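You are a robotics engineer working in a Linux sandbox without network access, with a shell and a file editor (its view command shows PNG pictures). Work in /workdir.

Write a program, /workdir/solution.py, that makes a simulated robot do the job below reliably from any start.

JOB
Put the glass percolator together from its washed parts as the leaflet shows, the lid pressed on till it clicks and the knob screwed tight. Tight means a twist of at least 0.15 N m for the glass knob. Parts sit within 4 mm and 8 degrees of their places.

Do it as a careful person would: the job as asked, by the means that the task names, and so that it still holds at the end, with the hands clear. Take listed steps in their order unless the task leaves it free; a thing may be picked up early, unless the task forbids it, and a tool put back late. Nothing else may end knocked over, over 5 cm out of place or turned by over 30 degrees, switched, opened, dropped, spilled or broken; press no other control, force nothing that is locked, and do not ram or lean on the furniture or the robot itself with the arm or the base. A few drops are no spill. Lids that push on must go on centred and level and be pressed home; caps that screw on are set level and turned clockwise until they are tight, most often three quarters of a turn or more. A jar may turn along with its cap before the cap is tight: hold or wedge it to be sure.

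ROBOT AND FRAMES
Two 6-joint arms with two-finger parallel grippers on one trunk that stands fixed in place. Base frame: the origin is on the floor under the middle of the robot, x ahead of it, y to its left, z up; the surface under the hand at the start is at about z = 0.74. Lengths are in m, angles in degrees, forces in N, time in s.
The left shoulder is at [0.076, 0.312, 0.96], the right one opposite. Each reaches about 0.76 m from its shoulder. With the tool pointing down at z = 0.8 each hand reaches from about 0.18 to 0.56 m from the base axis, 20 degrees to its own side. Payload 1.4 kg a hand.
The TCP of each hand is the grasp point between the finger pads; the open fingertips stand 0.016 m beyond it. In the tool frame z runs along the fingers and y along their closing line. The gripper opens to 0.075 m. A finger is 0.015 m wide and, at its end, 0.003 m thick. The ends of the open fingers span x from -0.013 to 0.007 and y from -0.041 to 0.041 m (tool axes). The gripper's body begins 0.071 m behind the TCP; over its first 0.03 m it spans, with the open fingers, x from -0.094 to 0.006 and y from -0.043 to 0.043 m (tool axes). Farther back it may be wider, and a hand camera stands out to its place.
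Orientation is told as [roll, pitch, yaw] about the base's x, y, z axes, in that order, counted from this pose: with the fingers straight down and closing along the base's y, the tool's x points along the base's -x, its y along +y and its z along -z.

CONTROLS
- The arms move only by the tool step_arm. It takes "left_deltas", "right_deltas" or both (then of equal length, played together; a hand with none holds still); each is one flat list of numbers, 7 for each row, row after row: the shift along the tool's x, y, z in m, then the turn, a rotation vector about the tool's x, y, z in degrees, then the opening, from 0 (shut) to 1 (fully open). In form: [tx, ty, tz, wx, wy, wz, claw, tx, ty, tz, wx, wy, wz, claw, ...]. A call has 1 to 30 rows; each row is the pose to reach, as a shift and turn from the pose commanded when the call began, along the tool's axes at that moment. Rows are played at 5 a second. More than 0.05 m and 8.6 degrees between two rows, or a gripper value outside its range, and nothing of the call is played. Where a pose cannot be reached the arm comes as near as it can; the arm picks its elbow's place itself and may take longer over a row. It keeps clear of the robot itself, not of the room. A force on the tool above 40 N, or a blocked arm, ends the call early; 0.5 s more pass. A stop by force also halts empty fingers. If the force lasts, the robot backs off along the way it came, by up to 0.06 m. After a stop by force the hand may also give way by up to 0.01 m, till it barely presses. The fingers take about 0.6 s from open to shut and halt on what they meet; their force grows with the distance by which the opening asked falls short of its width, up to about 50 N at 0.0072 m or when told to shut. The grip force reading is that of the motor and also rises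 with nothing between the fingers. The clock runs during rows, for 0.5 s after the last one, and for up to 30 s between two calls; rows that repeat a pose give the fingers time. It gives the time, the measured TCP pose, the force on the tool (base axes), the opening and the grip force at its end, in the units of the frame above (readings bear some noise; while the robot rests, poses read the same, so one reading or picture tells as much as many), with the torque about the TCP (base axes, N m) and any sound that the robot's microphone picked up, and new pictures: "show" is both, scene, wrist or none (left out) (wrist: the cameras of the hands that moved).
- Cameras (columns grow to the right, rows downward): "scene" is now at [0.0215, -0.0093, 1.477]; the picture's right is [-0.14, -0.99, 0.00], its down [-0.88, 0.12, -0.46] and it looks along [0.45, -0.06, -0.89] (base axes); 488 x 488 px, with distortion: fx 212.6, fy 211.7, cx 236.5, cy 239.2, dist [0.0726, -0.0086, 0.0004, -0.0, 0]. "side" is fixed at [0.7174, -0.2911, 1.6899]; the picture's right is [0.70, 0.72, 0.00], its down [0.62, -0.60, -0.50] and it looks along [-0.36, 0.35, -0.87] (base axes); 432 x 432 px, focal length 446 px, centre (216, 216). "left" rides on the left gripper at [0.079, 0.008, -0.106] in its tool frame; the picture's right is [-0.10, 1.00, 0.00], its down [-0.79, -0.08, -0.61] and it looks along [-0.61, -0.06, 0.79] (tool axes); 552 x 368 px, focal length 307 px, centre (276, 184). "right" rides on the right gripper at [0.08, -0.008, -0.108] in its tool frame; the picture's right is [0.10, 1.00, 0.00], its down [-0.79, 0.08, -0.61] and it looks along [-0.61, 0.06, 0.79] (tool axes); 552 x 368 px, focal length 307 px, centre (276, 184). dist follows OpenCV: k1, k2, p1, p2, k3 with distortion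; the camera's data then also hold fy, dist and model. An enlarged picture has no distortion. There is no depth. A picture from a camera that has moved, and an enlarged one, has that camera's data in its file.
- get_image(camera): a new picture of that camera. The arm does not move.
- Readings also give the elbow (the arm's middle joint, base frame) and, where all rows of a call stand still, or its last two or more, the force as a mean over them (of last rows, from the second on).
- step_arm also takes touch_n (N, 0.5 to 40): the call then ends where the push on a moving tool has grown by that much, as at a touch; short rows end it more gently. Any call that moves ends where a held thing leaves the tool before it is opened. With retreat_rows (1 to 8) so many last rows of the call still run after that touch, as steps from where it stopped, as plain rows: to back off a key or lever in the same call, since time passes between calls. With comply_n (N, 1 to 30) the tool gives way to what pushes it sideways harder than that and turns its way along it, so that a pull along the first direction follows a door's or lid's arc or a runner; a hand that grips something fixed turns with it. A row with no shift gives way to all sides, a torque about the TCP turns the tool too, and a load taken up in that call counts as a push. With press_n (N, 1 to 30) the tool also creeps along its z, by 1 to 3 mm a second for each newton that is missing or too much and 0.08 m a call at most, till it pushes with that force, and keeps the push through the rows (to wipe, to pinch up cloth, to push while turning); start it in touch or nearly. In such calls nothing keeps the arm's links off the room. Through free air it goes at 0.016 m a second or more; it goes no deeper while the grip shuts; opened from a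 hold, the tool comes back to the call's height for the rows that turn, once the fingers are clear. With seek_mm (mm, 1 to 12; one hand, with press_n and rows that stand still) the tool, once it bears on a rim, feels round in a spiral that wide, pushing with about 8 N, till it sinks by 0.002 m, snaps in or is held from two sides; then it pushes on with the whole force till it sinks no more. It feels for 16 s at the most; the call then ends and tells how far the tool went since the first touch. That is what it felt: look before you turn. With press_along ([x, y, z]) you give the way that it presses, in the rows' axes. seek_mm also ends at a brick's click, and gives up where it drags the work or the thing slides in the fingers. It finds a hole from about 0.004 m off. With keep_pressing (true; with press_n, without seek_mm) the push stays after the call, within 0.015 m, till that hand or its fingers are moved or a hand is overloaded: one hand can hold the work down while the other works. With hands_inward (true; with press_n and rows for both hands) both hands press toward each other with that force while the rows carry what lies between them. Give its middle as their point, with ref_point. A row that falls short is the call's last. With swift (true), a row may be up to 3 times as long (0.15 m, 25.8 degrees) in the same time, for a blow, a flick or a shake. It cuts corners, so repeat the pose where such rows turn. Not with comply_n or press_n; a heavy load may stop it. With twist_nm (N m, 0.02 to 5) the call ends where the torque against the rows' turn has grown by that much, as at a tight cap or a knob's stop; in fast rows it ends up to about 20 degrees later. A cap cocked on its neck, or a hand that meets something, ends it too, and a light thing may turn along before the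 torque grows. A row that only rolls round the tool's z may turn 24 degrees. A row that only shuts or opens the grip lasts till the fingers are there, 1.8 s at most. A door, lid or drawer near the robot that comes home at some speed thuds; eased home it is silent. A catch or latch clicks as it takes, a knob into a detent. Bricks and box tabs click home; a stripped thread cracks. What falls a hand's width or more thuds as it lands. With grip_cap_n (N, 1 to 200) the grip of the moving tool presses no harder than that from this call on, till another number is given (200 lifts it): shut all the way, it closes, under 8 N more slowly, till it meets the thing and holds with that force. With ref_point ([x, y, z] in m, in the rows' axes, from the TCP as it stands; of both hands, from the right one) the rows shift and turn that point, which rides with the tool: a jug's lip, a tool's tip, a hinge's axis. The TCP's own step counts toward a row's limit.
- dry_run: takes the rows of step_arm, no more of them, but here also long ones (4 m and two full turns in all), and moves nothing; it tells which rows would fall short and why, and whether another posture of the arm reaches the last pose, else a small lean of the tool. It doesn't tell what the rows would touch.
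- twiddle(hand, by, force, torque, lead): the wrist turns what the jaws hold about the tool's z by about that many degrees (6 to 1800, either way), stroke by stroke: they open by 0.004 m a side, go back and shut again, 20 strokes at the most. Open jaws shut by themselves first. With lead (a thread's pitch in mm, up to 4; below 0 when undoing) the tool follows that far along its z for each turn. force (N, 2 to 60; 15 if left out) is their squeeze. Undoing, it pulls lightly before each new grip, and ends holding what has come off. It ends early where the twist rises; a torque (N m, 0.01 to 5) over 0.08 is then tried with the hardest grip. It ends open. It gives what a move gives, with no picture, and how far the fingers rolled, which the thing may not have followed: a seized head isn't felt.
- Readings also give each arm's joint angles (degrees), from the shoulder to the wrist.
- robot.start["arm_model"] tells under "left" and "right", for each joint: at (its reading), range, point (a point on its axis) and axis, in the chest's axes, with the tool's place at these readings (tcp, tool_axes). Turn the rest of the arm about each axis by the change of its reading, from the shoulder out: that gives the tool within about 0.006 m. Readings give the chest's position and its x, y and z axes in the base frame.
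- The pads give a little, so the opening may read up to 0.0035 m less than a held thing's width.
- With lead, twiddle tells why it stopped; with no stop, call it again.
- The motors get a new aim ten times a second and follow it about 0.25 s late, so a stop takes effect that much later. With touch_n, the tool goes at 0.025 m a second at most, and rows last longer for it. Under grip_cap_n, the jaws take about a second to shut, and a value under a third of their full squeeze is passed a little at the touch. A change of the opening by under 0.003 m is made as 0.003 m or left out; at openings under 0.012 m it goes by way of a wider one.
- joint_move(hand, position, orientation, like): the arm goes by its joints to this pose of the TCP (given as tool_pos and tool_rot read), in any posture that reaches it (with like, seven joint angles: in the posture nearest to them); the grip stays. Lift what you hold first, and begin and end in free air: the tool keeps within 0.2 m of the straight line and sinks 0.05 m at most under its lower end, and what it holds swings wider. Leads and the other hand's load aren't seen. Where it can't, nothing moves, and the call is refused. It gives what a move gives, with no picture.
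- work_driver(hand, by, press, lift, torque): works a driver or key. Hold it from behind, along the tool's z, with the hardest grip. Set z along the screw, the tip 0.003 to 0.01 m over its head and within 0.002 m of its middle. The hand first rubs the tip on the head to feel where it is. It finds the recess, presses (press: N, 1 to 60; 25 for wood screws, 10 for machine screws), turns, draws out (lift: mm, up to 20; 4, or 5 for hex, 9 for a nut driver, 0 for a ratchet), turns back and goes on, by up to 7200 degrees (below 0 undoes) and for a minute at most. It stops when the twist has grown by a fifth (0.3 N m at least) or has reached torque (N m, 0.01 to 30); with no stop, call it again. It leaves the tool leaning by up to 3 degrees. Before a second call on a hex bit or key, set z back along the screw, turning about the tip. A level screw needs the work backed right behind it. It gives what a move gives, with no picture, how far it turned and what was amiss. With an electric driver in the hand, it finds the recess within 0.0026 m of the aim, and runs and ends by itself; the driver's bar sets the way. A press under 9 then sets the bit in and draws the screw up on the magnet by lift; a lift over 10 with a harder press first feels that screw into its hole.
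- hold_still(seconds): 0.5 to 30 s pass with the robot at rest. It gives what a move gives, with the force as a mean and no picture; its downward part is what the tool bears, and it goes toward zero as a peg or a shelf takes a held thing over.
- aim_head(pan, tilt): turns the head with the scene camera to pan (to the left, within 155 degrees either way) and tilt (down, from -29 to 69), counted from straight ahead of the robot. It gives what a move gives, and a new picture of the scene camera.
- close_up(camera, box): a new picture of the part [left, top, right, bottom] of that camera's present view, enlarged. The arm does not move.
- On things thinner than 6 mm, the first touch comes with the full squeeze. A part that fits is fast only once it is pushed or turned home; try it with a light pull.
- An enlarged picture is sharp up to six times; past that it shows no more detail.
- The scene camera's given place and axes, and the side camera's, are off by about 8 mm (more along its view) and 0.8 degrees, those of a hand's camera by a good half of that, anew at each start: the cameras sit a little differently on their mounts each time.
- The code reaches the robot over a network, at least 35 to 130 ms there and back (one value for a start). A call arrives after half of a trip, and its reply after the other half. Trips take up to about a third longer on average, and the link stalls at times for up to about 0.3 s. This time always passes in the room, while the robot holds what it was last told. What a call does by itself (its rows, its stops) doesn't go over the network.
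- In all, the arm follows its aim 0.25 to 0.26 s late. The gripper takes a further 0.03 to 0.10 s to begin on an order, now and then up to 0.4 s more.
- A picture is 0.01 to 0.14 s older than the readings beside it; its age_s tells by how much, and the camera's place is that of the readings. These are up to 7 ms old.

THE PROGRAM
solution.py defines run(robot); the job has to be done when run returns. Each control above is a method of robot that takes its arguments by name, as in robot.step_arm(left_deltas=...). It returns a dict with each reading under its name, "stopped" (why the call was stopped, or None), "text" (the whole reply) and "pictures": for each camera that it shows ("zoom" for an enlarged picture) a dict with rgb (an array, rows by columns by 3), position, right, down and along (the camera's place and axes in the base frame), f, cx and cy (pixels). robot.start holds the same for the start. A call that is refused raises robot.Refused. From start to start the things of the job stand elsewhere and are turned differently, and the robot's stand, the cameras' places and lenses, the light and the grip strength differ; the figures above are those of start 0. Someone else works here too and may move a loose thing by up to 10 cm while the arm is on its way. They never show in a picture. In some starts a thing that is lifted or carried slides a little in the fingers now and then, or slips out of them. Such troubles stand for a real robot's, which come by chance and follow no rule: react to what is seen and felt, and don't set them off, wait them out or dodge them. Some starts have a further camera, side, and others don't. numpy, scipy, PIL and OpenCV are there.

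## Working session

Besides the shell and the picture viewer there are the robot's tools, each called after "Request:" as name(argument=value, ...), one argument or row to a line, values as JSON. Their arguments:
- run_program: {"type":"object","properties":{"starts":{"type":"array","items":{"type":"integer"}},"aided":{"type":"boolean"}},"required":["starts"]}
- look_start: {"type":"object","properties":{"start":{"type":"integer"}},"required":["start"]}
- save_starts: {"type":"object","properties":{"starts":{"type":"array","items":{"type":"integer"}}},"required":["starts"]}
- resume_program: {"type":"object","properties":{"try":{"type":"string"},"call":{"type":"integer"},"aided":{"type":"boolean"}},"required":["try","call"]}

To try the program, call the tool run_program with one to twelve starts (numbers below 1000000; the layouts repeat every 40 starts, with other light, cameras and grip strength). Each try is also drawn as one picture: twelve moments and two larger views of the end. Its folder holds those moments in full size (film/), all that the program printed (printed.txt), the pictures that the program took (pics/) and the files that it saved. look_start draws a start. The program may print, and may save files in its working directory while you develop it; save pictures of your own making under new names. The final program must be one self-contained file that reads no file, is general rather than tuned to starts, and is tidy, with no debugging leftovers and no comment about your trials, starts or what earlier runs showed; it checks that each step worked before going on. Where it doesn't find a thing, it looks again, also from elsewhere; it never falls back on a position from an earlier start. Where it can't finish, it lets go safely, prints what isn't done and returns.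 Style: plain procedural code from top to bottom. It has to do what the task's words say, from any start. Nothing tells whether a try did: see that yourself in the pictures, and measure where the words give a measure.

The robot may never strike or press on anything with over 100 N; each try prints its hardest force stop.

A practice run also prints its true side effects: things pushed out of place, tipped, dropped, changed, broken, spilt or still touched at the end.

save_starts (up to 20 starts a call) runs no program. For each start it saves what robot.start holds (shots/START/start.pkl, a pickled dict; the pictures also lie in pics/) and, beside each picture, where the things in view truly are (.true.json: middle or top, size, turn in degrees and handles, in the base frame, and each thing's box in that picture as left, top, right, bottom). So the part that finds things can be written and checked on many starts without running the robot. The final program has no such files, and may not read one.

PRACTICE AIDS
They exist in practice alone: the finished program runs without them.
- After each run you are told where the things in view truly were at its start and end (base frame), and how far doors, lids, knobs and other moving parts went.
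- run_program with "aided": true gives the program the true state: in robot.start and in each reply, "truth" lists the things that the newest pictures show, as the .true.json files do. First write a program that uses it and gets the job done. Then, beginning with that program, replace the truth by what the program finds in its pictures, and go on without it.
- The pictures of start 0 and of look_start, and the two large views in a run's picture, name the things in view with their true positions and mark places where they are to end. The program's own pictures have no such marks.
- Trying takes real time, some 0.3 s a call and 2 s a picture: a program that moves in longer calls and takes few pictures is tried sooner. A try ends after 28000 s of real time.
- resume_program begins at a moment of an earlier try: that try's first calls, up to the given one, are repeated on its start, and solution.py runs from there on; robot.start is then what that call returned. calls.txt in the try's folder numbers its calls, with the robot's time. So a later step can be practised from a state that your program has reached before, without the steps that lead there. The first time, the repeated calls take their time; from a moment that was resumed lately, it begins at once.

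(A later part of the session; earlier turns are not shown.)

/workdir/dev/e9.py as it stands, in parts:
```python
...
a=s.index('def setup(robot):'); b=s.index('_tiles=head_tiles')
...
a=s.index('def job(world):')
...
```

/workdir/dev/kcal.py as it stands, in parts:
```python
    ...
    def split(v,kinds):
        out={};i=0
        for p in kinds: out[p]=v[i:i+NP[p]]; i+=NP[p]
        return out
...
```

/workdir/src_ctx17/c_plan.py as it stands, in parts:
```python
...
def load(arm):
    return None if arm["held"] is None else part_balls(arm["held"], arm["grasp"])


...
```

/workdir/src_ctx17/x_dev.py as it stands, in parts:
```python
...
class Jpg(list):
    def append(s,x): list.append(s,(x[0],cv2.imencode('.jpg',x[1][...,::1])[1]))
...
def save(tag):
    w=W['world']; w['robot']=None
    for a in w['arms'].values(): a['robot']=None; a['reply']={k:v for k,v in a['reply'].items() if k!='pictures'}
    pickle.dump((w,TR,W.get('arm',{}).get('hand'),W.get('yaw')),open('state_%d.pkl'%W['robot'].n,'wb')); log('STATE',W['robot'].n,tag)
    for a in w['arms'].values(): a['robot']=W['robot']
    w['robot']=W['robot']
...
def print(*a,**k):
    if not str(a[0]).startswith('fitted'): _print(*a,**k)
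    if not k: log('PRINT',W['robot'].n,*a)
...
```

Request:
run_program(
  starts=[211,212,213,214,216,218,219,224],
)

```text
start 211: the program ran to its end; ended at 1013 s after 656 calls; force stops 0; side effects: none; picture: runs/088_start211/film.png
truly, at the start (base frame, m): percolator pot middle [0.408, 0.129, 0.806], turned -36.0 degrees; pump stem middle [0.598, 0.121, 0.811], turned 73.0 degrees; basket spring middle [0.378, 0.336, 0.761], turned 53.0 degrees; brass collar middle [0.563, 0.46, 0.744], turned 107.0 degrees; coffee basket middle [0.426, -0.259, 0.758], turned -5.0 degrees; mesh filter middle [0.574, -0.167, 0.75], turned 102.0 degrees; spreader plate middle [0.545, 0.274, 0.748], turned -166.0 degrees; sealing ring middle [0.374, 0.287, 0.762], turned -128.0 degrees; pot lid middle [0.483, -0.055, 0.756], turned -20.0 degrees; glass knob middle [0.49, -0.337, 0.754], turned 145.0 degrees; draining board middle [0.405, 0.327, 0.75], turned -128.0 degrees
truly, at the end (base frame, m): percolator pot middle [0.406, 0.129, 0.806], turned -39.0 degrees; pump stem middle [0.395, 0.136, 0.815], turned 58.0 degrees; basket spring middle [0.395, 0.137, 0.811], turned -39.0 degrees; brass collar middle [0.396, 0.136, 0.824], turned 63.0 degrees; coffee basket middle [0.395, 0.136, 0.847], turned 42.0 degrees; mesh filter middle [0.395, 0.136, 0.841], turned 132.0 degrees; spreader plate middle [0.396, 0.136, 0.872], turned 165.0 degrees; sealing ring middle [0.396, 0.138, 0.885], turned -167.0 degrees; pot lid middle [0.396, 0.137, 0.881], turned -14.0 degrees; glass knob middle [0.396, 0.137, 0.901], turned 171.0 degrees; draining board middle [0.407, 0.326, 0.75], turned -127.0 degrees
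fitted: the pump stem
fitted: the basket spring
fitted: the brass collar
coffee basket: the coffee basket does not go on
fitted: the coffee basket
fitted: the mesh filter
fitted: the spreader plate
fitted: the pot lid
fitted: the sealing ring
fitted: the glass knob
The percolator is put together.

start 212: the program ran to its end; ended at 979 s after 646 calls; force stops 0; side effects: none; picture: runs/088_start212/film.png
truly, at the start (base frame, m): percolator pot middle [0.505, -0.167, 0.806], turned -35.0 degrees; pump stem middle [0.323, -0.146, 0.811], turned 176.0 degrees; basket spring middle [0.472, 0.078, 0.749], turned 113.0 degrees; brass collar middle [0.593, 0.09, 0.744], turned -58.0 degrees; coffee basket middle [0.33, -0.239, 0.758], turned 148.0 degrees; mesh filter middle [0.538, -0.347, 0.75], turned 85.0 degrees; spreader plate middle [0.384, -0.02, 0.748], turned 124.0 degrees; sealing ring middle [0.33, 0.104, 0.762], turned -74.0 degrees; pot lid middle [0.309, -0.403, 0.756], turned -59.0 degrees; glass knob middle [0.428, -0.44, 0.754], turned 17.0 degrees; draining board middle [0.317, 0.152, 0.75], turned -74.0 degrees
truly, at the end (base frame, m): percolator pot middle [0.504, -0.168, 0.806], turned -39.0 degrees; pump stem middle [0.493, -0.16, 0.815], turned 157.0 degrees; basket spring middle [0.493, -0.16, 0.811], turned 37.0 degrees; brass collar middle [0.494, -0.16, 0.824], turned -134.0 degrees; coffee basket middle [0.494, -0.16, 0.847], turned 146.0 degrees; mesh filter middle [0.494, -0.16, 0.841], turned 84.0 degrees; spreader plate middle [0.494, -0.16, 0.872], turned 92.0 degrees; sealing ring middle [0.494, -0.16, 0.885], turned -102.0 degrees; pot lid middle [0.494, -0.16, 0.881], turned -25.0 degrees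; glass knob middle [0.494, -0.16, 0.901], turned 27.0 degrees
fitted: the pump stem
fitted: the basket spring
fitted: the brass collar
fitted: the coffee basket
fitted: the mesh filter
fitted: the spreader plate
fitted: the pot lid
fitted: the sealing ring
fitted: the glass knob
The percolator is put together.

start 213: the program ran to its end; ended at 922 s after 599 calls; force stops 0; side effects: none; picture: runs/088_start213/film.png
truly, at the start (base frame, m): percolator pot middle [0.481, -0.051, 0.806], turned 31.0 degrees; pump stem middle [0.494, 0.257, 0.811], turned 156.0 degrees; basket spring middle [0.361, 0.082, 0.749], turned -98.0 degrees; brass collar middle [0.508, 0.115, 0.744], turned 17.0 degrees; coffee basket middle [0.386, -0.563, 0.758], turned -139.0 degrees; mesh filter middle [0.405, -0.362, 0.75], turned -146.0 degrees; spreader plate middle [0.601, 0.127, 0.748], turned 130.0 degrees; sealing ring middle [0.345, 0.148, 0.762], turned -107.0 degrees; pot lid middle [0.402, -0.233, 0.756], turned 163.0 degrees; glass knob middle [0.387, -0.447, 0.754], turned -163.0 degrees; draining board middle [0.36, 0.196, 0.75], turned -107.0 degrees
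truly, at the end (base frame, m): percolator pot middle [0.479, -0.055, 0.806], turned 23.0 degrees; pump stem middle [0.466, -0.06, 0.815], turned 107.0 degrees; basket spring middle [0.466, -0.06, 0.811], turned -158.0 degrees; brass collar middle [0.466, -0.06, 0.824], turned -6.0 degrees; coffee basket middle [0.466, -0.06, 0.847], turned -86.0 degrees; mesh filter middle [0.467, -0.06, 0.841], turned -108.0 degrees; spreader plate middle [0.466, -0.06, 0.872], turned 94.0 degrees; sealing ring middle [0.467, -0.06, 0.885], turned -90.0 degrees; pot lid middle [0.467, -0.06, 0.881], turned -178.0 degrees; glass knob middle [0.467, -0.06, 0.901], turned -134.0 degrees
fitted: the pump stem
fitted: the basket spring
fitted: the brass collar
fitted: the coffee basket
fitted: the mesh filter
fitted: the spreader plate
pot lid: the right arm stopped: stopped in row 5 (right hand): the held thing left the tool; the commanded pose is now the measured one
fitted: the pot lid
fitted: the sealing ring
fitted: the glass knob
The percolator is put together.

start 214: the program ran to its end; ended at 1097 s after 679 calls; force stops 0; side effects: none; picture: runs/088_start214/film.png
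truly, at the start (base frame, m): percolator pot middle [0.407, 0.022, 0.806], turned -86.0 degrees; pump stem middle [0.223, 0.155, 0.811], turned -68.0 degrees; basket spring middle [0.452, 0.353, 0.749], turned -128.0 degrees; brass collar middle [0.4, 0.464, 0.744], turned -113.0 degrees; coffee basket middle [0.285, -0.029, 0.758], turned 59.0 degrees; mesh filter middle [0.528, -0.136, 0.75], turned 55.0 degrees; spreader plate middle [0.431, 0.175, 0.748], turned 100.0 degrees; sealing ring middle [0.328, 0.2, 0.762], turned -88.0 degrees; pot lid middle [0.261, -0.224, 0.756], turned -89.0 degrees; glass knob middle [0.268, -0.339, 0.754], turned -37.0 degrees; draining board middle [0.326, 0.25, 0.75], turned -88.0 degrees
truly, at the end (base frame, m): percolator pot middle [0.406, 0.022, 0.806], turned -87.0 degrees; pump stem middle [0.405, 0.035, 0.815], turned -93.0 degrees; basket spring middle [0.404, 0.035, 0.811], turned 134.0 degrees; brass collar middle [0.404, 0.035, 0.824], turned 133.0 degrees; coffee basket middle [0.404, 0.034, 0.847], turned 80.0 degrees; mesh filter middle [0.404, 0.035, 0.841], turned 114.0 degrees; spreader plate middle [0.405, 0.035, 0.872], turned 76.0 degrees; sealing ring middle [0.405, 0.035, 0.885], turned -111.0 degrees; pot lid middle [0.406, 0.035, 0.881], turned -159.0 degrees; glass knob middle [0.406, 0.035, 0.901], turned -18.0 degrees; draining board middle [0.327, 0.25, 0.75], turned -88.0 degrees
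fitted: the pump stem
fitted: the basket spring
fitted: the brass collar
fitted: the coffee basket
mesh filter: the mesh filter does not go on
fitted: the mesh filter
fitted: the spreader plate
fitted: the pot lid
fitted: the sealing ring
glass knob: the glass knob is not where it was
fitted: the glass knob
The percolator is put together.

start 216: the program ran to its end; ended at 1155 s after 716 calls; force stops 0; side effects: none; picture: runs/088_start216/film.png
truly, at the start (base frame, m): percolator pot middle [0.489, -0.069, 0.806], turned -59.0 degrees; pump stem middle [0.266, -0.022, 0.811], turned -109.0 degrees; basket spring middle [0.431, 0.169, 0.749], turned 117.0 degrees; brass collar middle [0.255, 0.122, 0.744], turned 14.0 degrees; coffee basket middle [0.491, -0.515, 0.758], turned 68.0 degrees; mesh filter middle [0.448, -0.304, 0.75], turned 113.0 degrees; spreader plate middle [0.508, 0.232, 0.748], turned -104.0 degrees; sealing ring middle [0.375, 0.084, 0.762], turned -90.0 degrees; pot lid middle [0.301, -0.123, 0.756], turned -93.0 degrees; glass knob middle [0.259, -0.305, 0.754], turned 146.0 degrees; draining board middle [0.374, 0.134, 0.75], turned -90.0 degrees
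truly, at the end (base frame, m): percolator pot middle [0.489, -0.069, 0.806], turned -60.0 degrees; pump stem middle [0.483, -0.058, 0.815], turned -128.0 degrees; basket spring middle [0.483, -0.058, 0.811], turned 46.0 degrees; brass collar middle [0.484, -0.058, 0.824], turned 64.0 degrees; coffee basket middle [0.483, -0.058, 0.847], turned 128.0 degrees; mesh filter middle [0.483, -0.057, 0.841], turned 141.0 degrees; spreader plate middle [0.484, -0.058, 0.872], turned -129.0 degrees; sealing ring middle [0.483, -0.058, 0.885], turned -92.0 degrees; pot lid middle [0.483, -0.058, 0.881], turned -159.0 degrees; glass knob middle [0.483, -0.058, 0.901], turned 163.0 degrees
fitted: the pump stem
fitted: the basket spring
fitted: the brass collar
fitted: the coffee basket
fitted: the mesh filter
fitted: the spreader plate
pot lid: the right arm stopped: stopped in row 6 (right hand): the held thing left the tool; the commanded pose is now the measured one
fitted: the pot lid
fitted: the sealing ring
fitted: the glass knob
The percolator is put together.

start 218: the program ran to its end; ended at 981 s after 598 calls; force stops 0; side effects: none; picture: runs/088_start218/film.png
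truly, at the start (base frame, m): percolator pot middle [0.303, 0.082, 0.806], turned -93.0 degrees; pump stem middle [0.466, 0.077, 0.811], turned -1.0 degrees; basket spring middle [0.405, 0.157, 0.749], turned 36.0 degrees; brass collar middle [0.572, 0.223, 0.744], turned -113.0 degrees; coffee basket middle [0.533, -0.135, 0.758], turned 74.0 degrees; mesh filter middle [0.297, -0.344, 0.75], turned -70.0 degrees; spreader plate middle [0.579, 0.128, 0.748], turned 129.0 degrees; sealing ring middle [0.427, 0.32, 0.762], turned -97.0 degrees; pot lid middle [0.41, -0.106, 0.756], turned -41.0 degrees; glass knob middle [0.515, -0.22, 0.754], turned -106.0 degrees; draining board middle [0.433, 0.37, 0.75], turned -97.0 degrees
truly, at the end (base frame, m): percolator pot middle [0.302, 0.081, 0.806], turned -94.0 degrees; pump stem middle [0.302, 0.093, 0.815], turned -9.0 degrees; basket spring middle [0.301, 0.093, 0.811], turned -17.0 degrees; brass collar middle [0.302, 0.093, 0.824], turned -178.0 degrees; coffee basket middle [0.302, 0.093, 0.847], turned 116.0 degrees; mesh filter middle [0.302, 0.093, 0.841], turned 91.0 degrees; spreader plate middle [0.302, 0.092, 0.872], turned 105.0 degrees; sealing ring middle [0.303, 0.093, 0.885], turned -142.0 degrees; pot lid middle [0.303, 0.094, 0.881], turned -23.0 degrees; glass knob middle [0.303, 0.094, 0.901], turned -82.0 degrees; draining board middle [0.434, 0.37, 0.75], turned -96.0 degrees
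fitted: the pump stem
fitted: the basket spring
fitted: the brass collar
fitted: the coffee basket
fitted: the mesh filter
fitted: the spreader plate
fitted: the pot lid
fitted: the sealing ring
fitted: the glass knob
The percolator is put together.

start 219: the program ran to its end; ended at 1031 s after 651 calls; force stops 0; side effects: none; picture: runs/088_start219/film.png
truly, at the start (base frame, m): percolator pot middle [0.449, -0.001, 0.806], turned -133.0 degrees; pump stem middle [0.524, 0.234, 0.811], turned -57.0 degrees; basket spring middle [0.406, 0.364, 0.749], turned -100.0 degrees; brass collar middle [0.548, 0.144, 0.744], turned 28.0 degrees; coffee basket middle [0.4, -0.203, 0.758], turned 66.0 degrees; mesh filter middle [0.482, -0.314, 0.75], turned 52.0 degrees; spreader plate middle [0.551, 0.343, 0.748], turned 17.0 degrees; sealing ring middle [0.341, 0.184, 0.762], turned -109.0 degrees; pot lid middle [0.355, -0.339, 0.756], turned -166.0 degrees; glass knob middle [0.514, -0.394, 0.754], turned -118.0 degrees; draining board middle [0.357, 0.231, 0.75], turned -109.0 degrees
truly, at the end (base frame, m): percolator pot middle [0.451, 0.001, 0.806], turned -136.0 degrees; pump stem middle [0.459, 0.009, 0.815], turned -86.0 degrees; basket spring middle [0.459, 0.009, 0.811], turned -153.0 degrees; brass collar middle [0.459, 0.009, 0.824], turned -1.0 degrees; coffee basket middle [0.459, 0.009, 0.847], turned 56.0 degrees; mesh filter middle [0.458, 0.009, 0.841], turned 80.0 degrees; spreader plate middle [0.459, 0.009, 0.872], turned -27.0 degrees; sealing ring middle [0.46, 0.009, 0.885], turned -152.0 degrees; pot lid middle [0.46, 0.01, 0.881], turned -128.0 degrees; glass knob middle [0.46, 0.01, 0.901], turned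 -90.0 degrees; draining board middle [0.357, 0.231, 0.75], turned -109.0 degrees
fitted: the pump stem
fitted: the basket spring
fitted: the brass collar
coffee basket: the coffee basket is not under the hand
fitted: the coffee basket
fitted: the mesh filter
fitted: the spreader plate
fitted: the pot lid
fitted: the sealing ring
fitted: the glass knob
The percolator is put together.

start 224: the program ran to its end; ended at 918 s after 604 calls; force stops 0; side effects: none; picture: runs/088_start224/film.png
truly, at the start (base frame, m): percolator pot middle [0.443, -0.133, 0.806], turned -126.0 degrees; pump stem middle [0.221, -0.207, 0.811], turned -96.0 degrees; basket spring middle [0.263, 0.159, 0.749], turned 28.0 degrees; brass collar middle [0.505, 0.151, 0.744], turned 0.0 degrees; coffee basket middle [0.494, -0.312, 0.758], turned -106.0 degrees; mesh filter middle [0.448, -0.457, 0.75], turned -61.0 degrees; spreader plate middle [0.254, -0.114, 0.748], turned 116.0 degrees; sealing ring middle [0.399, 0.035, 0.762], turned -58.0 degrees; pot lid middle [0.278, -0.424, 0.756], turned 0.0 degrees; glass knob middle [0.296, -0.59, 0.754], turned -154.0 degrees; draining board middle [0.372, 0.077, 0.75], turned -58.0 degrees
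truly, at the end (base frame, m): percolator pot middle [0.443, -0.132, 0.806], turned -127.0 degrees; pump stem middle [0.45, -0.122, 0.815], turned -119.0 degrees; basket spring middle [0.449, -0.121, 0.811], turned -8.0 degrees; brass collar middle [0.45, -0.122, 0.824], turned -35.0 degrees; coffee basket middle [0.449, -0.122, 0.847], turned -81.0 degrees; mesh filter middle [0.449, -0.122, 0.841], turned -6.0 degrees; spreader plate middle [0.449, -0.122, 0.872], turned 66.0 degrees; sealing ring middle [0.451, -0.122, 0.885], turned -95.0 degrees; pot lid middle [0.451, -0.122, 0.881], turned 75.0 degrees; glass knob middle [0.451, -0.122, 0.901], turned -102.0 degrees
fitted: the pump stem
fitted: the basket spring
fitted: the brass collar
fitted: the coffee basket
fitted: the mesh filter
fitted: the spreader plate
fitted: the pot lid
fitted: the sealing ring
fitted: the glass knob
The percolator is put together.
```

```bash
cd /workdir; for r in runs/0[4-8]*_start*; do if [ -f $r/log.txt ]; then grep "PRINT.*left the tool" $r/log.txt | while read l; do n=$(echo $l | awk '{print $2}'); echo "$(basename $r) $(echo $l | sed 's/PRINT//; s/: the .* arm stopped.*row/ row/; s/(.*//') $(awk -v n=$n '$1==n {print $2,$3,$4}' $r/moves.txt) $(grep -B30 "PRINT $n " $r/log.txt | grep ' route ' | tail -1 | sed 's/.*yaw=/yaw=/' | cut -c1-24)"; done; fi; done
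```

```text
050_start25  175 coffee basket row 8  l come_to_pot>travel>travel>glide n35 yaw=-61.81 pitch=-22.0 g
050_start42  309 pot lid row 6  r pick>pick>reach>glide n6 yaw=7.38 pitch=-22.0 goa
050_start46  166 basket spring row 4  r advance>place>reach>glide n14 yaw=45.9 pitch=-22.0 goa
050_start46  168 basket spring row 8  r finish_step>back_off>back_off>glide n9 yaw=45.9 pitch=-22.0 goa
050_start60  260 coffee basket row 6  r pick>pick>reach>glide n6 yaw=-13.03 pitch=-22.0 g
055_start41  374 pot lid row 5  r pick>pick>reach>glide n6 yaw=-4.01 pitch=-22.0 go
055_start62  95 basket spring row 6  l pick>pick>reach>glide n6 yaw=-11.01 pitch=-22.0 g
055_start65  123 brass collar row 6  l pick>rise>reach>glide n6 yaw=76.76 pitch=-22.0 go
055_start65  203 coffee basket row 20  l come_to_pot>travel>travel>glide n36 yaw=-61.17 pitch=-22.0 g
058_start47  225 mesh filter row 6  r pick>rise>reach>glide n6 yaw=-9.63 pitch=-22.0 go
059_start86  391 sealing ring row 11  l park>travel>travel>glide n30 yaw=-25.32 pitch=-10.0 g
061_start86  443 sealing ring row 17  r come_to_pot>travel>travel>glide n19 yaw=16.6 pitch=-22.0 goa
063_start86  525 sealing ring row 6  l line_up>rise>reach>glide n6 
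064_start105  121 brass collar row 5  l pick>rise>reach>glide n6 yaw=71.1 pitch=-22.0 goa
064_start105  197 coffee basket row 6  l pick>pick>reach>glide n6 yaw=-61.99 pitch=-22.0 g
064_start88  315 spreader plate row 5  r pick>pick>reach>glide n6 yaw=44.46 pitch=-22.0 go
064_start88  426 pot lid row 8  r come_to_pot>travel>travel>glide n20 yaw=-16.3 pitch=-22.0 go
067_start80  441 pot lid row 6  r come_to_pot>travel>travel>glide n24 yaw=49.29 pitch=-22.0 go
067_start84  166 coffee basket row 6  r pick>rise>reach>glide n6 yaw=-9.64 pitch=-22.0 go
067_start89  161 coffee basket row 7  r come_to_pot>travel>travel>glide n28 yaw=28.39 pitch=-22.0 go
068_start92  188 coffee basket row 7  r come_to_pot>travel>travel>glide n19 yaw=15.29 pitch=-22.0 go
068_start92  212 coffee basket row 5  r pick>pick>reach>glide n6 yaw=18.73 pitch=-22.0 go
068_start99  38 pump stem row 6  l pick>pick>reach>glide n7 yaw=-8.08 pitch=-28.0 go
072_start125  201 coffee basket row 8  r come_to_pot>travel>travel>glide n23 yaw=55.27 pitch=-34.0 go
072_start125  418 sealing ring row 6  l pick>rise>reach>glide n6 yaw=-14.21 pitch=-28.0 g
072_start128  210 coffee basket row 10  r come_to_pot>travel>travel>glide n18 yaw=-6.97 pitch=-22.0 go
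086_start202  316 pot lid row 6  r come_to_pot>travel>travel>glide n26 yaw=15.0 pitch=-22.0 goa
086_start262  323 pot lid row 5  r pick>pick>reach>glide n7 yaw=-45.0 pitch=0.0 goal
086_start262  458 pot lid row 5  r pick>pick>reach>glide n6 yaw=0.0 pitch=-22.0 goal
086_start262  514 pot lid row 7  r put_down>travel>travel>glide n25 yaw=-30.0 pitch=-22.0 go
```

Request:
run_program(
  starts=[225,227,228,229,230,231,233,234],
)

```text
start 225: the program ran to its end; ended at 1143 s after 698 calls; force stops 0; side effects: none; picture: runs/089_start225/film.png
truly, at the start (base frame, m): percolator pot middle [0.525, 0.32, 0.806], turned -82.0 degrees; pump stem middle [0.536, 0.026, 0.811], turned 134.0 degrees; basket spring middle [0.486, 0.102, 0.749], turned 128.0 degrees; brass collar middle [0.29, 0.347, 0.744], turned -174.0 degrees; coffee basket middle [0.279, -0.124, 0.758], turned 98.0 degrees; mesh filter middle [0.577, -0.271, 0.75], turned -163.0 degrees; spreader plate middle [0.294, 0.247, 0.748], turned -85.0 degrees; sealing ring middle [0.376, 0.245, 0.762], turned -91.0 degrees; pot lid middle [0.335, 0.024, 0.756], turned -99.0 degrees; glass knob middle [0.435, -0.28, 0.754], turned -68.0 degrees; draining board middle [0.376, 0.295, 0.75], turned -91.0 degrees; coffee bag middle [0.813, -0.451, 0.847], turned -104.0 degrees
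truly, at the end (base frame, m): percolator pot middle [0.525, 0.32, 0.806], turned -84.0 degrees; pump stem middle [0.522, 0.332, 0.815], turned 164.0 degrees; basket spring middle [0.521, 0.332, 0.811], turned 142.0 degrees; brass collar middle [0.521, 0.332, 0.824], turned 143.0 degrees; coffee basket middle [0.521, 0.332, 0.847], turned -148.0 degrees; mesh filter middle [0.521, 0.332, 0.841], turned -85.0 degrees; spreader plate middle [0.521, 0.332, 0.872], turned -22.0 degrees; sealing ring middle [0.524, 0.333, 0.885], turned -87.0 degrees; pot lid middle [0.523, 0.333, 0.881], turned -63.0 degrees; glass knob middle [0.523, 0.333, 0.901], turned 5.0 degrees; draining board middle [0.376, 0.295, 0.75], turned -91.0 degrees
fitted: the pump stem
fitted: the basket spring
fitted: the brass collar
coffee basket: the left arm stopped: stopped in row 6 (left hand): the held thing left the tool; the commanded pose is now the measured one
coffee basket: the coffee basket is not where it was
fitted: the coffee basket
fitted: the mesh filter
fitted: the spreader plate
fitted: the pot lid
fitted: the sealing ring
fitted: the glass knob
The percolator is put together.

start 227: the program ran to its end; ended at 1123 s after 685 calls; force stops 0; side effects: none; picture: runs/089_start227/film.png
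truly, at the start (base frame, m): percolator pot middle [0.457, -0.092, 0.806], turned 71.0 degrees; pump stem middle [0.541, 0.138, 0.811], turned 39.0 degrees; basket spring middle [0.288, 0.221, 0.749], turned 45.0 degrees; brass collar middle [0.304, 0.271, 0.744], turned -120.0 degrees; coffee basket middle [0.444, 0.095, 0.758], turned 26.0 degrees; mesh filter middle [0.541, -0.329, 0.75], turned -62.0 degrees; spreader plate middle [0.545, 0.264, 0.748], turned 32.0 degrees; sealing ring middle [0.41, 0.199, 0.762], turned -98.0 degrees; pot lid middle [0.309, -0.227, 0.756], turned 99.0 degrees; glass knob middle [0.282, -0.345, 0.754], turned -54.0 degrees; draining board middle [0.417, 0.248, 0.75], turned -98.0 degrees
truly, at the end (base frame, m): percolator pot middle [0.454, -0.094, 0.806], turned 69.0 degrees; pump stem middle [0.449, -0.106, 0.815], turned 3.0 degrees; basket spring middle [0.448, -0.107, 0.811], turned 56.0 degrees; brass collar middle [0.449, -0.107, 0.824], turned -122.0 degrees; coffee basket middle [0.448, -0.106, 0.847], turned 53.0 degrees; mesh filter middle [0.448, -0.106, 0.841], turned -18.0 degrees; spreader plate middle [0.449, -0.107, 0.872], turned -15.0 degrees; sealing ring middle [0.45, -0.106, 0.885], turned -143.0 degrees; pot lid middle [0.45, -0.106, 0.881], turned 68.0 degrees; glass knob middle [0.45, -0.106, 0.901], turned -111.0 degrees
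fitted: the pump stem
fitted: the basket spring
fitted: the brass collar
coffee basket: the coffee basket is not where it was
fitted: the coffee basket
fitted: the mesh filter
fitted: the spreader plate
fitted: the pot lid
fitted: the sealing ring
fitted: the glass knob
The percolator is put together.

start 228: the program ran to its end; ended at 1088 s after 727 calls; force stops 0; side effects: none; picture: runs/089_start228/film.png
truly, at the start (base frame, m): percolator pot middle [0.456, -0.009, 0.806], turned -73.0 degrees; pump stem middle [0.271, 0.066, 0.811], turned -129.0 degrees; basket spring middle [0.313, 0.151, 0.749], turned 156.0 degrees; brass collar middle [0.482, 0.192, 0.744], turned -138.0 degrees; coffee basket middle [0.293, -0.074, 0.758], turned 122.0 degrees; mesh filter middle [0.54, -0.182, 0.75], turned 74.0 degrees; spreader plate middle [0.493, 0.363, 0.748], turned 7.0 degrees; sealing ring middle [0.37, 0.17, 0.762], turned -90.0 degrees; pot lid middle [0.429, -0.219, 0.756], turned -158.0 degrees; glass knob middle [0.313, -0.193, 0.754], turned 124.0 degrees; draining board middle [0.37, 0.22, 0.75], turned -90.0 degrees
truly, at the end (base frame, m): percolator pot middle [0.459, -0.005, 0.806], turned -85.0 degrees; pump stem middle [0.457, 0.007, 0.815], turned -152.0 degrees; basket spring middle [0.456, 0.008, 0.811], turned 76.0 degrees; brass collar middle [0.457, 0.008, 0.824], turned 169.0 degrees; coffee basket middle [0.456, 0.008, 0.847], turned 133.0 degrees; mesh filter middle [0.456, 0.007, 0.841], turned 72.0 degrees; spreader plate middle [0.457, 0.007, 0.872], turned -56.0 degrees; sealing ring middle [0.458, 0.007, 0.885], turned -151.0 degrees; pot lid middle [0.458, 0.007, 0.881], turned -167.0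 degrees; glass knob middle [0.458, 0.007, 0.901], turned 107.0 degrees; draining board middle [0.37, 0.221, 0.75], turned -90.0 degrees
fitted: the pump stem
fitted: the basket spring
fitted: the brass collar
fitted: the coffee basket
fitted: the mesh filter
fitted: the spreader plate
fitted: the pot lid
fitted: the sealing ring
fitted: the glass knob
The percolator is put together.

start 229: the program ran to its end; ended at 1172 s after 747 calls; force stops 1, the hardest at 40 N; side effects: none; picture: runs/089_start229/film.png
truly, at the start (base frame, m): percolator pot middle [0.38, -0.024, 0.806], turned -88.0 degrees; pump stem middle [0.455, 0.169, 0.811], turned -177.0 degrees; basket spring middle [0.477, 0.109, 0.749], turned -71.0 degrees; brass collar middle [0.377, 0.154, 0.744], turned -110.0 degrees; coffee basket middle [0.46, -0.24, 0.758], turned -170.0 degrees; mesh filter middle [0.231, -0.183, 0.75], turned -3.0 degrees; spreader plate middle [0.488, 0.347, 0.748], turned -3.0 degrees; sealing ring middle [0.3, 0.129, 0.762], turned -83.0 degrees; pot lid middle [0.232, -0.025, 0.756], turned -171.0 degrees; glass knob middle [0.258, -0.319, 0.754], turned 48.0 degrees; draining board middle [0.294, 0.179, 0.75], turned -83.0 degrees; leaflet middle [0.687, 0.094, 0.873], turned -89.0 degrees
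truly, at the end (base frame, m): percolator pot middle [0.38, -0.025, 0.806], turned -91.0 degrees; pump stem middle [0.379, -0.012, 0.815], turned 148.0 degrees; basket spring middle [0.379, -0.011, 0.811], turned -133.0 degrees; brass collar middle [0.38, -0.012, 0.824], turned -150.0 degrees; coffee basket middle [0.379, -0.011, 0.847], turned -151.0 degrees; mesh filter middle [0.378, -0.011, 0.841], turned -10.0 degrees; spreader plate middle [0.379, -0.012, 0.872], turned -51.0 degrees; sealing ring middle [0.38, -0.012, 0.885], turned -91.0 degrees; pot lid middle [0.38, -0.012, 0.881], turned -96.0 degrees; glass knob middle [0.38, -0.012, 0.901], turned 126.0 degrees; draining board middle [0.296, 0.182, 0.75], turned -83.0 degrees
fitted: the pump stem
fitted: the basket spring
fitted: the brass collar
fitted: the coffee basket
mesh filter: the mesh filter is not where it was
fitted: the mesh filter
fitted: the spreader plate
fitted: the pot lid
fitted: the sealing ring
glass knob: the right arm stopped: stopped in row 3 (right hand): the force on the tool passed its limit at 40 N (the readings are from after the stop); the commanded pose is now the measured one
fitted: the glass knob
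The percolator is put together.

start 230: the program ran to its end; ended at 1113 s after 688 calls; force stops 0; side effects: none; picture: runs/089_start230/film.png
truly, at the start (base frame, m): percolator pot middle [0.438, -0.291, 0.806], turned -18.0 degrees; pump stem middle [0.294, 0.165, 0.811], turned -166.0 degrees; basket spring middle [0.557, 0.01, 0.749], turned 156.0 degrees; brass collar middle [0.511, 0.297, 0.746], turned 17.0 degrees; coffee basket middle [0.448, -0.515, 0.758], turned -86.0 degrees; mesh filter middle [0.456, -0.143, 0.75], turned 131.0 degrees; spreader plate middle [0.544, 0.284, 0.748], turned -71.0 degrees; sealing ring middle [0.381, 0.139, 0.762], turned -93.0 degrees; pot lid middle [0.414, 0.0, 0.756], turned -59.0 degrees; glass knob middle [0.376, -0.41, 0.754], turned -58.0 degrees; draining board middle [0.383, 0.189, 0.75], turned -93.0 degrees
truly, at the end (base frame, m): percolator pot middle [0.438, -0.291, 0.806], turned -20.0 degrees; pump stem middle [0.425, -0.287, 0.815], turned 132.0 degrees; basket spring middle [0.424, -0.288, 0.811], turned 110.0 degrees; brass collar middle [0.425, -0.287, 0.824], turned -86.0 degrees; coffee basket middle [0.424, -0.287, 0.847], turned -54.0 degrees; mesh filter middle [0.424, -0.287, 0.841], turned 115.0 degrees; spreader plate middle [0.425, -0.287, 0.872], turned -132.0 degrees; sealing ring middle [0.426, -0.287, 0.885], turned -131.0 degrees; pot lid middle [0.426, -0.287, 0.881], turned -112.0 degrees; glass knob middle [0.426, -0.287, 0.901], turned -65.0 degrees
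fitted: the pump stem
fitted: the basket spring
fitted: the brass collar
fitted: the coffee basket
fitted: the mesh filter
fitted: the spreader plate
pot lid: the right arm stopped: stopped in row 11 (right hand): the held thing left the tool; the commanded pose is now the measured one
pot lid: the right arm stopped: stopped in row 8 (right hand): the held thing left the tool; the commanded pose is now the measured one
fitted: the pot lid
fitted: the sealing ring
fitted: the glass knob
The percolator is put together.

start 231: the program ran to its end; ended at 1075 s after 668 calls; force stops 0; side effects: none; picture: runs/089_start231/film.png
truly, at the start (base frame, m): percolator pot middle [0.326, -0.035, 0.806], turned -149.0 degrees; pump stem middle [0.451, 0.13, 0.811], turned -7.0 degrees; basket spring middle [0.493, 0.223, 0.749], turned 29.0 degrees; brass collar middle [0.326, 0.309, 0.744], turned 137.0 degrees; coffee basket middle [0.336, -0.447, 0.758], turned 178.0 degrees; mesh filter middle [0.511, -0.137, 0.75], turned 105.0 degrees; spreader plate middle [0.553, -0.049, 0.748], turned -9.0 degrees; sealing ring middle [0.228, 0.136, 0.762], turned -107.0 degrees; pot lid middle [0.364, -0.236, 0.756], turned -88.0 degrees; glass knob middle [0.22, -0.24, 0.754], turned -79.0 degrees; draining board middle [0.243, 0.184, 0.75], turned -107.0 degrees
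truly, at the end (base frame, m): percolator pot middle [0.327, -0.035, 0.806], turned -150.0 degrees; pump stem middle [0.337, -0.029, 0.815], turned -43.0 degrees; basket spring middle [0.336, -0.029, 0.811], turned -10.0 degrees; brass collar middle [0.337, -0.03, 0.824], turned 58.0 degrees; coffee basket middle [0.336, -0.029, 0.847], turned -110.0 degrees; mesh filter middle [0.336, -0.029, 0.841], turned 134.0 degrees; spreader plate middle [0.337, -0.029, 0.872], turned 4.0 degrees; sealing ring middle [0.338, -0.029, 0.885], turned 141.0 degrees; pot lid middle [0.338, -0.029, 0.881], turned -37.0 degrees; glass knob middle [0.338, -0.029, 0.901], turned -69.0 degrees; draining board middle [0.243, 0.184, 0.75], turned -107.0 degrees
fitted: the pump stem
fitted: the basket spring
fitted: the brass collar
fitted: the coffee basket
fitted: the mesh filter
fitted: the spreader plate
pot lid: the right arm stopped: stopped in row 6 (right hand): the held thing left the tool; the commanded pose is now the measured one
fitted: the pot lid
sealing ring: the right arm stopped: stopped in row 6 (right hand): the held thing left the tool; the commanded pose is now the measured one
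sealing ring: the sealing ring has slipped in the fingers
fitted: the sealing ring
fitted: the glass knob
The percolator is put together.

start 233: the program ran to its end; ended at 1337 s after 879 calls; force stops 0; side effects: none; picture: runs/089_start233/film.png
truly, at the start (base frame, m): percolator pot middle [0.473, -0.004, 0.806], turned -95.0 degrees; pump stem middle [0.601, 0.178, 0.811], turned -134.0 degrees; basket spring middle [0.441, 0.357, 0.749], turned 180.0 degrees; brass collar middle [0.227, 0.041, 0.744], turned 37.0 degrees; coffee basket middle [0.319, -0.467, 0.758], turned -131.0 degrees; mesh filter middle [0.554, -0.171, 0.75], turned -136.0 degrees; spreader plate middle [0.462, 0.221, 0.748], turned -103.0 degrees; sealing ring middle [0.288, 0.156, 0.762], turned -75.0 degrees; pot lid middle [0.285, -0.072, 0.756], turned 163.0 degrees; glass knob middle [0.4, -0.328, 0.754], turned 90.0 degrees; draining board middle [0.275, 0.204, 0.75], turned -75.0 degrees
truly, at the end (base frame, m): percolator pot middle [0.478, 0.006, 0.806], turned -116.0 degrees; pump stem middle [0.482, 0.017, 0.815], turned -160.0 degrees; basket spring middle [0.482, 0.017, 0.811], turned 155.0 degrees; brass collar middle [0.483, 0.018, 0.824], turned -10.0 degrees; coffee basket middle [0.482, 0.017, 0.847], turned -73.0 degrees; mesh filter middle [0.482, 0.018, 0.841], turned -136.0 degrees; spreader plate middle [0.482, 0.018, 0.872], turned -145.0 degrees; sealing ring middle [0.483, 0.017, 0.885], turned -32.0 degrees; pot lid middle [0.484, 0.017, 0.881], turned 147.0 degrees; glass knob middle [0.484, 0.017, 0.901], turned 74.0 degrees; draining board middle [0.277, 0.204, 0.75], turned -74.0 degrees
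fitted: the pump stem
fitted: the basket spring
fitted: the brass collar
fitted: the coffee basket
fitted: the mesh filter
fitted: the spreader plate
fitted: the pot lid
sealing ring: the sealing ring does not go on
sealing ring: the sealing ring does not go on
sealing ring: the left arm stopped: stopped in row 15 (left hand): the held thing left the tool; the commanded pose is now the measured one
fitted: the sealing ring
fitted: the glass knob
The percolator is put together.

start 234: the program ran to its end; ended at 1008 s after 655 calls; force stops 0; side effects: none; picture: runs/089_start234/film.png
truly, at the start (base frame, m): percolator pot middle [0.542, -0.198, 0.806], turned 85.0 degrees; pump stem middle [0.648, -0.195, 0.811], turned 14.0 degrees; basket spring middle [0.391, -0.141, 0.749], turned -144.0 degrees; brass collar middle [0.44, -0.061, 0.744], turned -175.0 degrees; coffee basket middle [0.403, -0.207, 0.758], turned 14.0 degrees; mesh filter middle [0.481, -0.536, 0.75], turned -48.0 degrees; spreader plate middle [0.581, 0.182, 0.748], turned 86.0 degrees; sealing ring middle [0.422, 0.054, 0.762], turned -82.0 degrees; pot lid middle [0.387, -0.318, 0.756], turned -83.0 degrees; glass knob middle [0.395, -0.507, 0.754], turned 140.0 degrees; draining board middle [0.415, 0.103, 0.75], turned -82.0 degrees
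truly, at the end (base frame, m): percolator pot middle [0.547, -0.195, 0.806], turned 84.0 degrees; pump stem middle [0.544, -0.207, 0.815], turned -9.0 degrees; basket spring middle [0.544, -0.208, 0.811], turned 123.0 degrees; brass collar middle [0.545, -0.207, 0.824], turned 151.0 degrees; coffee basket middle [0.545, -0.208, 0.847], turned 10.0 degrees; mesh filter middle [0.545, -0.208, 0.841], turned -20.0 degrees; spreader plate middle [0.544, -0.207, 0.872], turned 52.0 degrees; sealing ring middle [0.546, -0.207, 0.885], turned -131.0 degrees; pot lid middle [0.546, -0.207, 0.881], turned -92.0 degrees; glass knob middle [0.546, -0.207, 0.901], turned 150.0 degrees
fitted: the pump stem
fitted: the basket spring
fitted: the brass collar
fitted: the coffee basket
fitted: the mesh filter
fitted: the spreader plate
fitted: the pot lid
fitted: the sealing ring
fitted: the glass knob
The percolator is put together.
```

```bash
cd /workdir; n=$(grep aim_head runs/089_start229/calls.txt | tail -1 | cut -d' ' -f1); echo $n; sed -n "$((n-30)),$((n))p" runs/089_start229/calls.txt | tr '\n' ';'; python3 - <<'E'
import glob,os,json
from PIL import Image
d='/workdir/runs/089_start229/pics/'
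sc=sorted(int(os.path.basename(f)[:3]) for f in glob.glob(d+'*_scene.png')); print(sc)
fs=sorted(glob.glob(d+'*_zoom.png'))
L=[f for f in fs if int(os.path.basename(f)[:3])<sc[-1]][-6:]
W=Image.new('RGB',(3*552,2*368))
for i,f in enumerate(L): W.paste(Image.open(f).convert('RGB').rotate(180),(i%3*552,i//3*368)); print(f[-12:],json.load(open(f[:-3]+'json')))
W.save('/workdir/tmp/a.png')
E
```

```text
465
435 636.5 s step_arm;436 636.5 s close_up;437 636.9 s close_up;438 644.4 s step_arm;439 644.4 s close_up;440 646.5 s step_arm;441 646.5 s close_up;442 648.4 s step_arm;443 650.4 s step_arm;444 652.4 s step_arm;445 656.2 s step_arm;446 656.2 s close_up;447 656.6 s close_up;448 667.3 s step_arm;449 668.6 s step_arm;450 668.7 s close_up;451 670.7 s step_arm;452 670.8 s close_up;453 673.1 s step_arm;454 674.3 s step_arm;455 675.5 s step_arm;456 676.7 s step_arm;457 677.9 s step_arm;458 679.1 s step_arm;459 680.2 s step_arm;460 681.4 s step_arm;461 682.5 s step_arm;462 687.9 s step_arm;463 694.7 s step_arm;464 698.5 s step_arm;465 699.6 s aim_head;[0, 14, 206, 511]
483_zoom.png {'position': [0.2629, -0.0114, 1.0126], 'right': [-0.0551, 0.9985, 0.0004], 'down': [0.4992, 0.0273, 0.866], 'along': [0.8647, 0.0479, -0.5001], 'f': 699.0, 'cx': 279.8, 'cy': 419.2, 'age_s': 0.024}
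485_zoom.png {'position': [0.262, -0.0122, 0.9955], 'right': [-0.054, 0.9986, 0.0008], 'down': [0.4989, 0.0262, 0.8663], 'along': [0.865, 0.0472, -0.4996], 'f': 648.2, 'cx': 277.6, 'cy': 388.7, 'age_s': 0.042}
491_zoom.png {'position': [0.2985, -0.0932, 1.0185], 'right': [-0.7447, 0.6671, -0.0183], 'down': [0.3022, 0.3614, 0.8821], 'along': [0.5951, 0.6513, -0.4708], 'f': 785.7, 'cx': 285.3, 'cy': 471.2, 'age_s': 0.034}
492_zoom.png {'position': [0.2985, -0.0933, 1.0185], 'right': [-0.7446, 0.6672, -0.0183], 'down': [0.3023, 0.3615, 0.882], 'along': [0.5951, 0.6513, -0.4708], 'f': 838.8, 'cx': 288.0, 'cy': 441.8, 'age_s': 0.047}
495_zoom.png {'position': [0.2689, -0.4388, 0.8604], 'right': [-0.9925, -0.0987, -0.0708], 'down': [-0.1045, 0.3972, 0.9118], 'along': [-0.062, 0.9124, -0.4046], 'f': 599.3, 'cx': 277.8, 'cy': 359.4, 'age_s': 0.043}
497_zoom.png {'position': [0.2611, -0.4433, 0.8466], 'right': [-0.9934, -0.091, -0.0697], 'down': [-0.1009, 0.406, 0.9083], 'along': [-0.0544, 0.9093, -0.4125], 'f': 884.4, 'cx': 303.2, 'cy': 391.0, 'age_s': 0.022}
```

View /workdir/tmp/a.png

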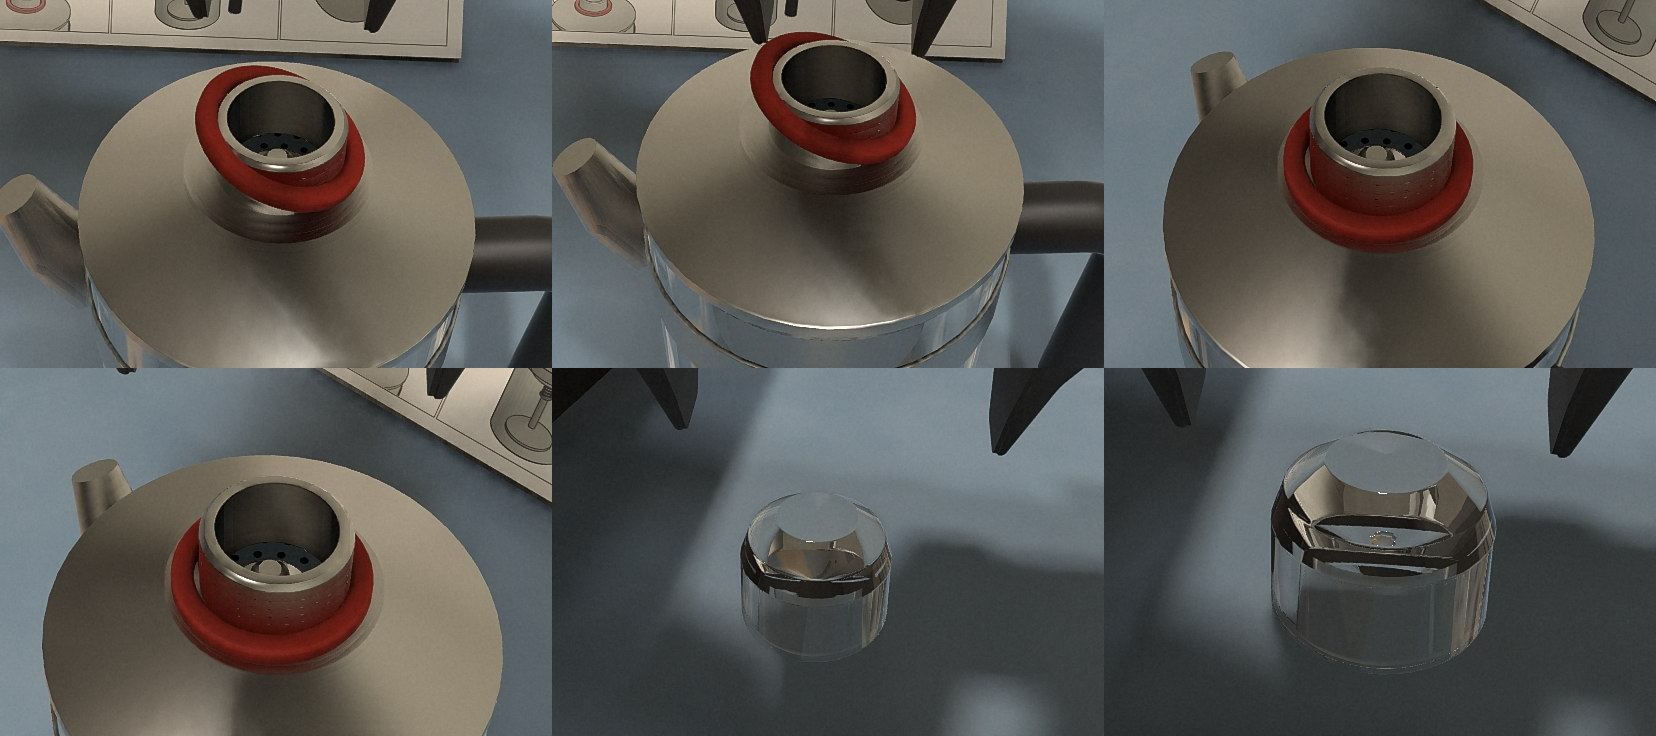

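```bash
cd /workdir; ls runs/089_start233/film; grep -c . runs/089_start233/calls.txt; grep aim_head runs/089_start233/calls.txt; grep -h "kick" runs/0[6-8]*/log.txt | python3 -c "
import sys,re,numpy as np
R=np.array([[float(x) for x in l.split('kick')[1].strip(' []\n').split()] for l in sys.stdin]); print(len(R)); print(np.percentile(R[:,[1,7]],[5,25,50,75,95,100],axis=0).T)"
python3 - <<'E'
import glob,re,numpy as np
out=[]
for f in sorted(glob.glob('/workdir/runs/0[5-8]*/log.txt')):
    y=[eval(l.split('yaws')[1])[2] for l in open(f) if 'twist knob' in l and 'yaws' in l]
    if y: out.append((round((y[0]-y[-1]+180)%360-180),f.split('/')[3]))
out.sort(); print(len(out),[o[0] for o in out]); print(out[-6:])
E
```

```text
00_0s.png
01_44s.png
02_102s.png
03_155s.png
04_217s.png
05_338s.png
06_477s.png
07_686s.png
08_798s.png
09_939s.png
10_1161s.png
11_1337s.png
879
11 21.4 s aim_head
423 604.8 s aim_head
455 648.2 s aim_head
486 716.3 s aim_head
156
[[1.57   1.6    1.605  2.0825 2.6275 3.34  ]
 [1.4475 1.6    1.6    1.7925 2.3575 3.52  ]]
70 [0, 1, 1, 1, 1, 1, 1, 1, 1, 1, 1, 1, 1, 1, 1, 1, 1, 1, 1, 1, 1, 1, 1, 1, 1, 1, 1, 2, 2, 2, 2, 2, 2, 2, 2, 2, 2, 2, 2, 2, 2, 2, 2, 2, 2, 2, 2, 2, 2, 3, 3, 3, 3, 3, 4, 4, 4, 5, 6, 6, 6, 6, 6, 7, 8, 8, 10, 13, 17, 65]
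[(8, '072_start125'), (8, '072_start132'), (10, '050_start42'), (13, '068_start92'), (17, '070_start122'), (65, '055_start59')]
```

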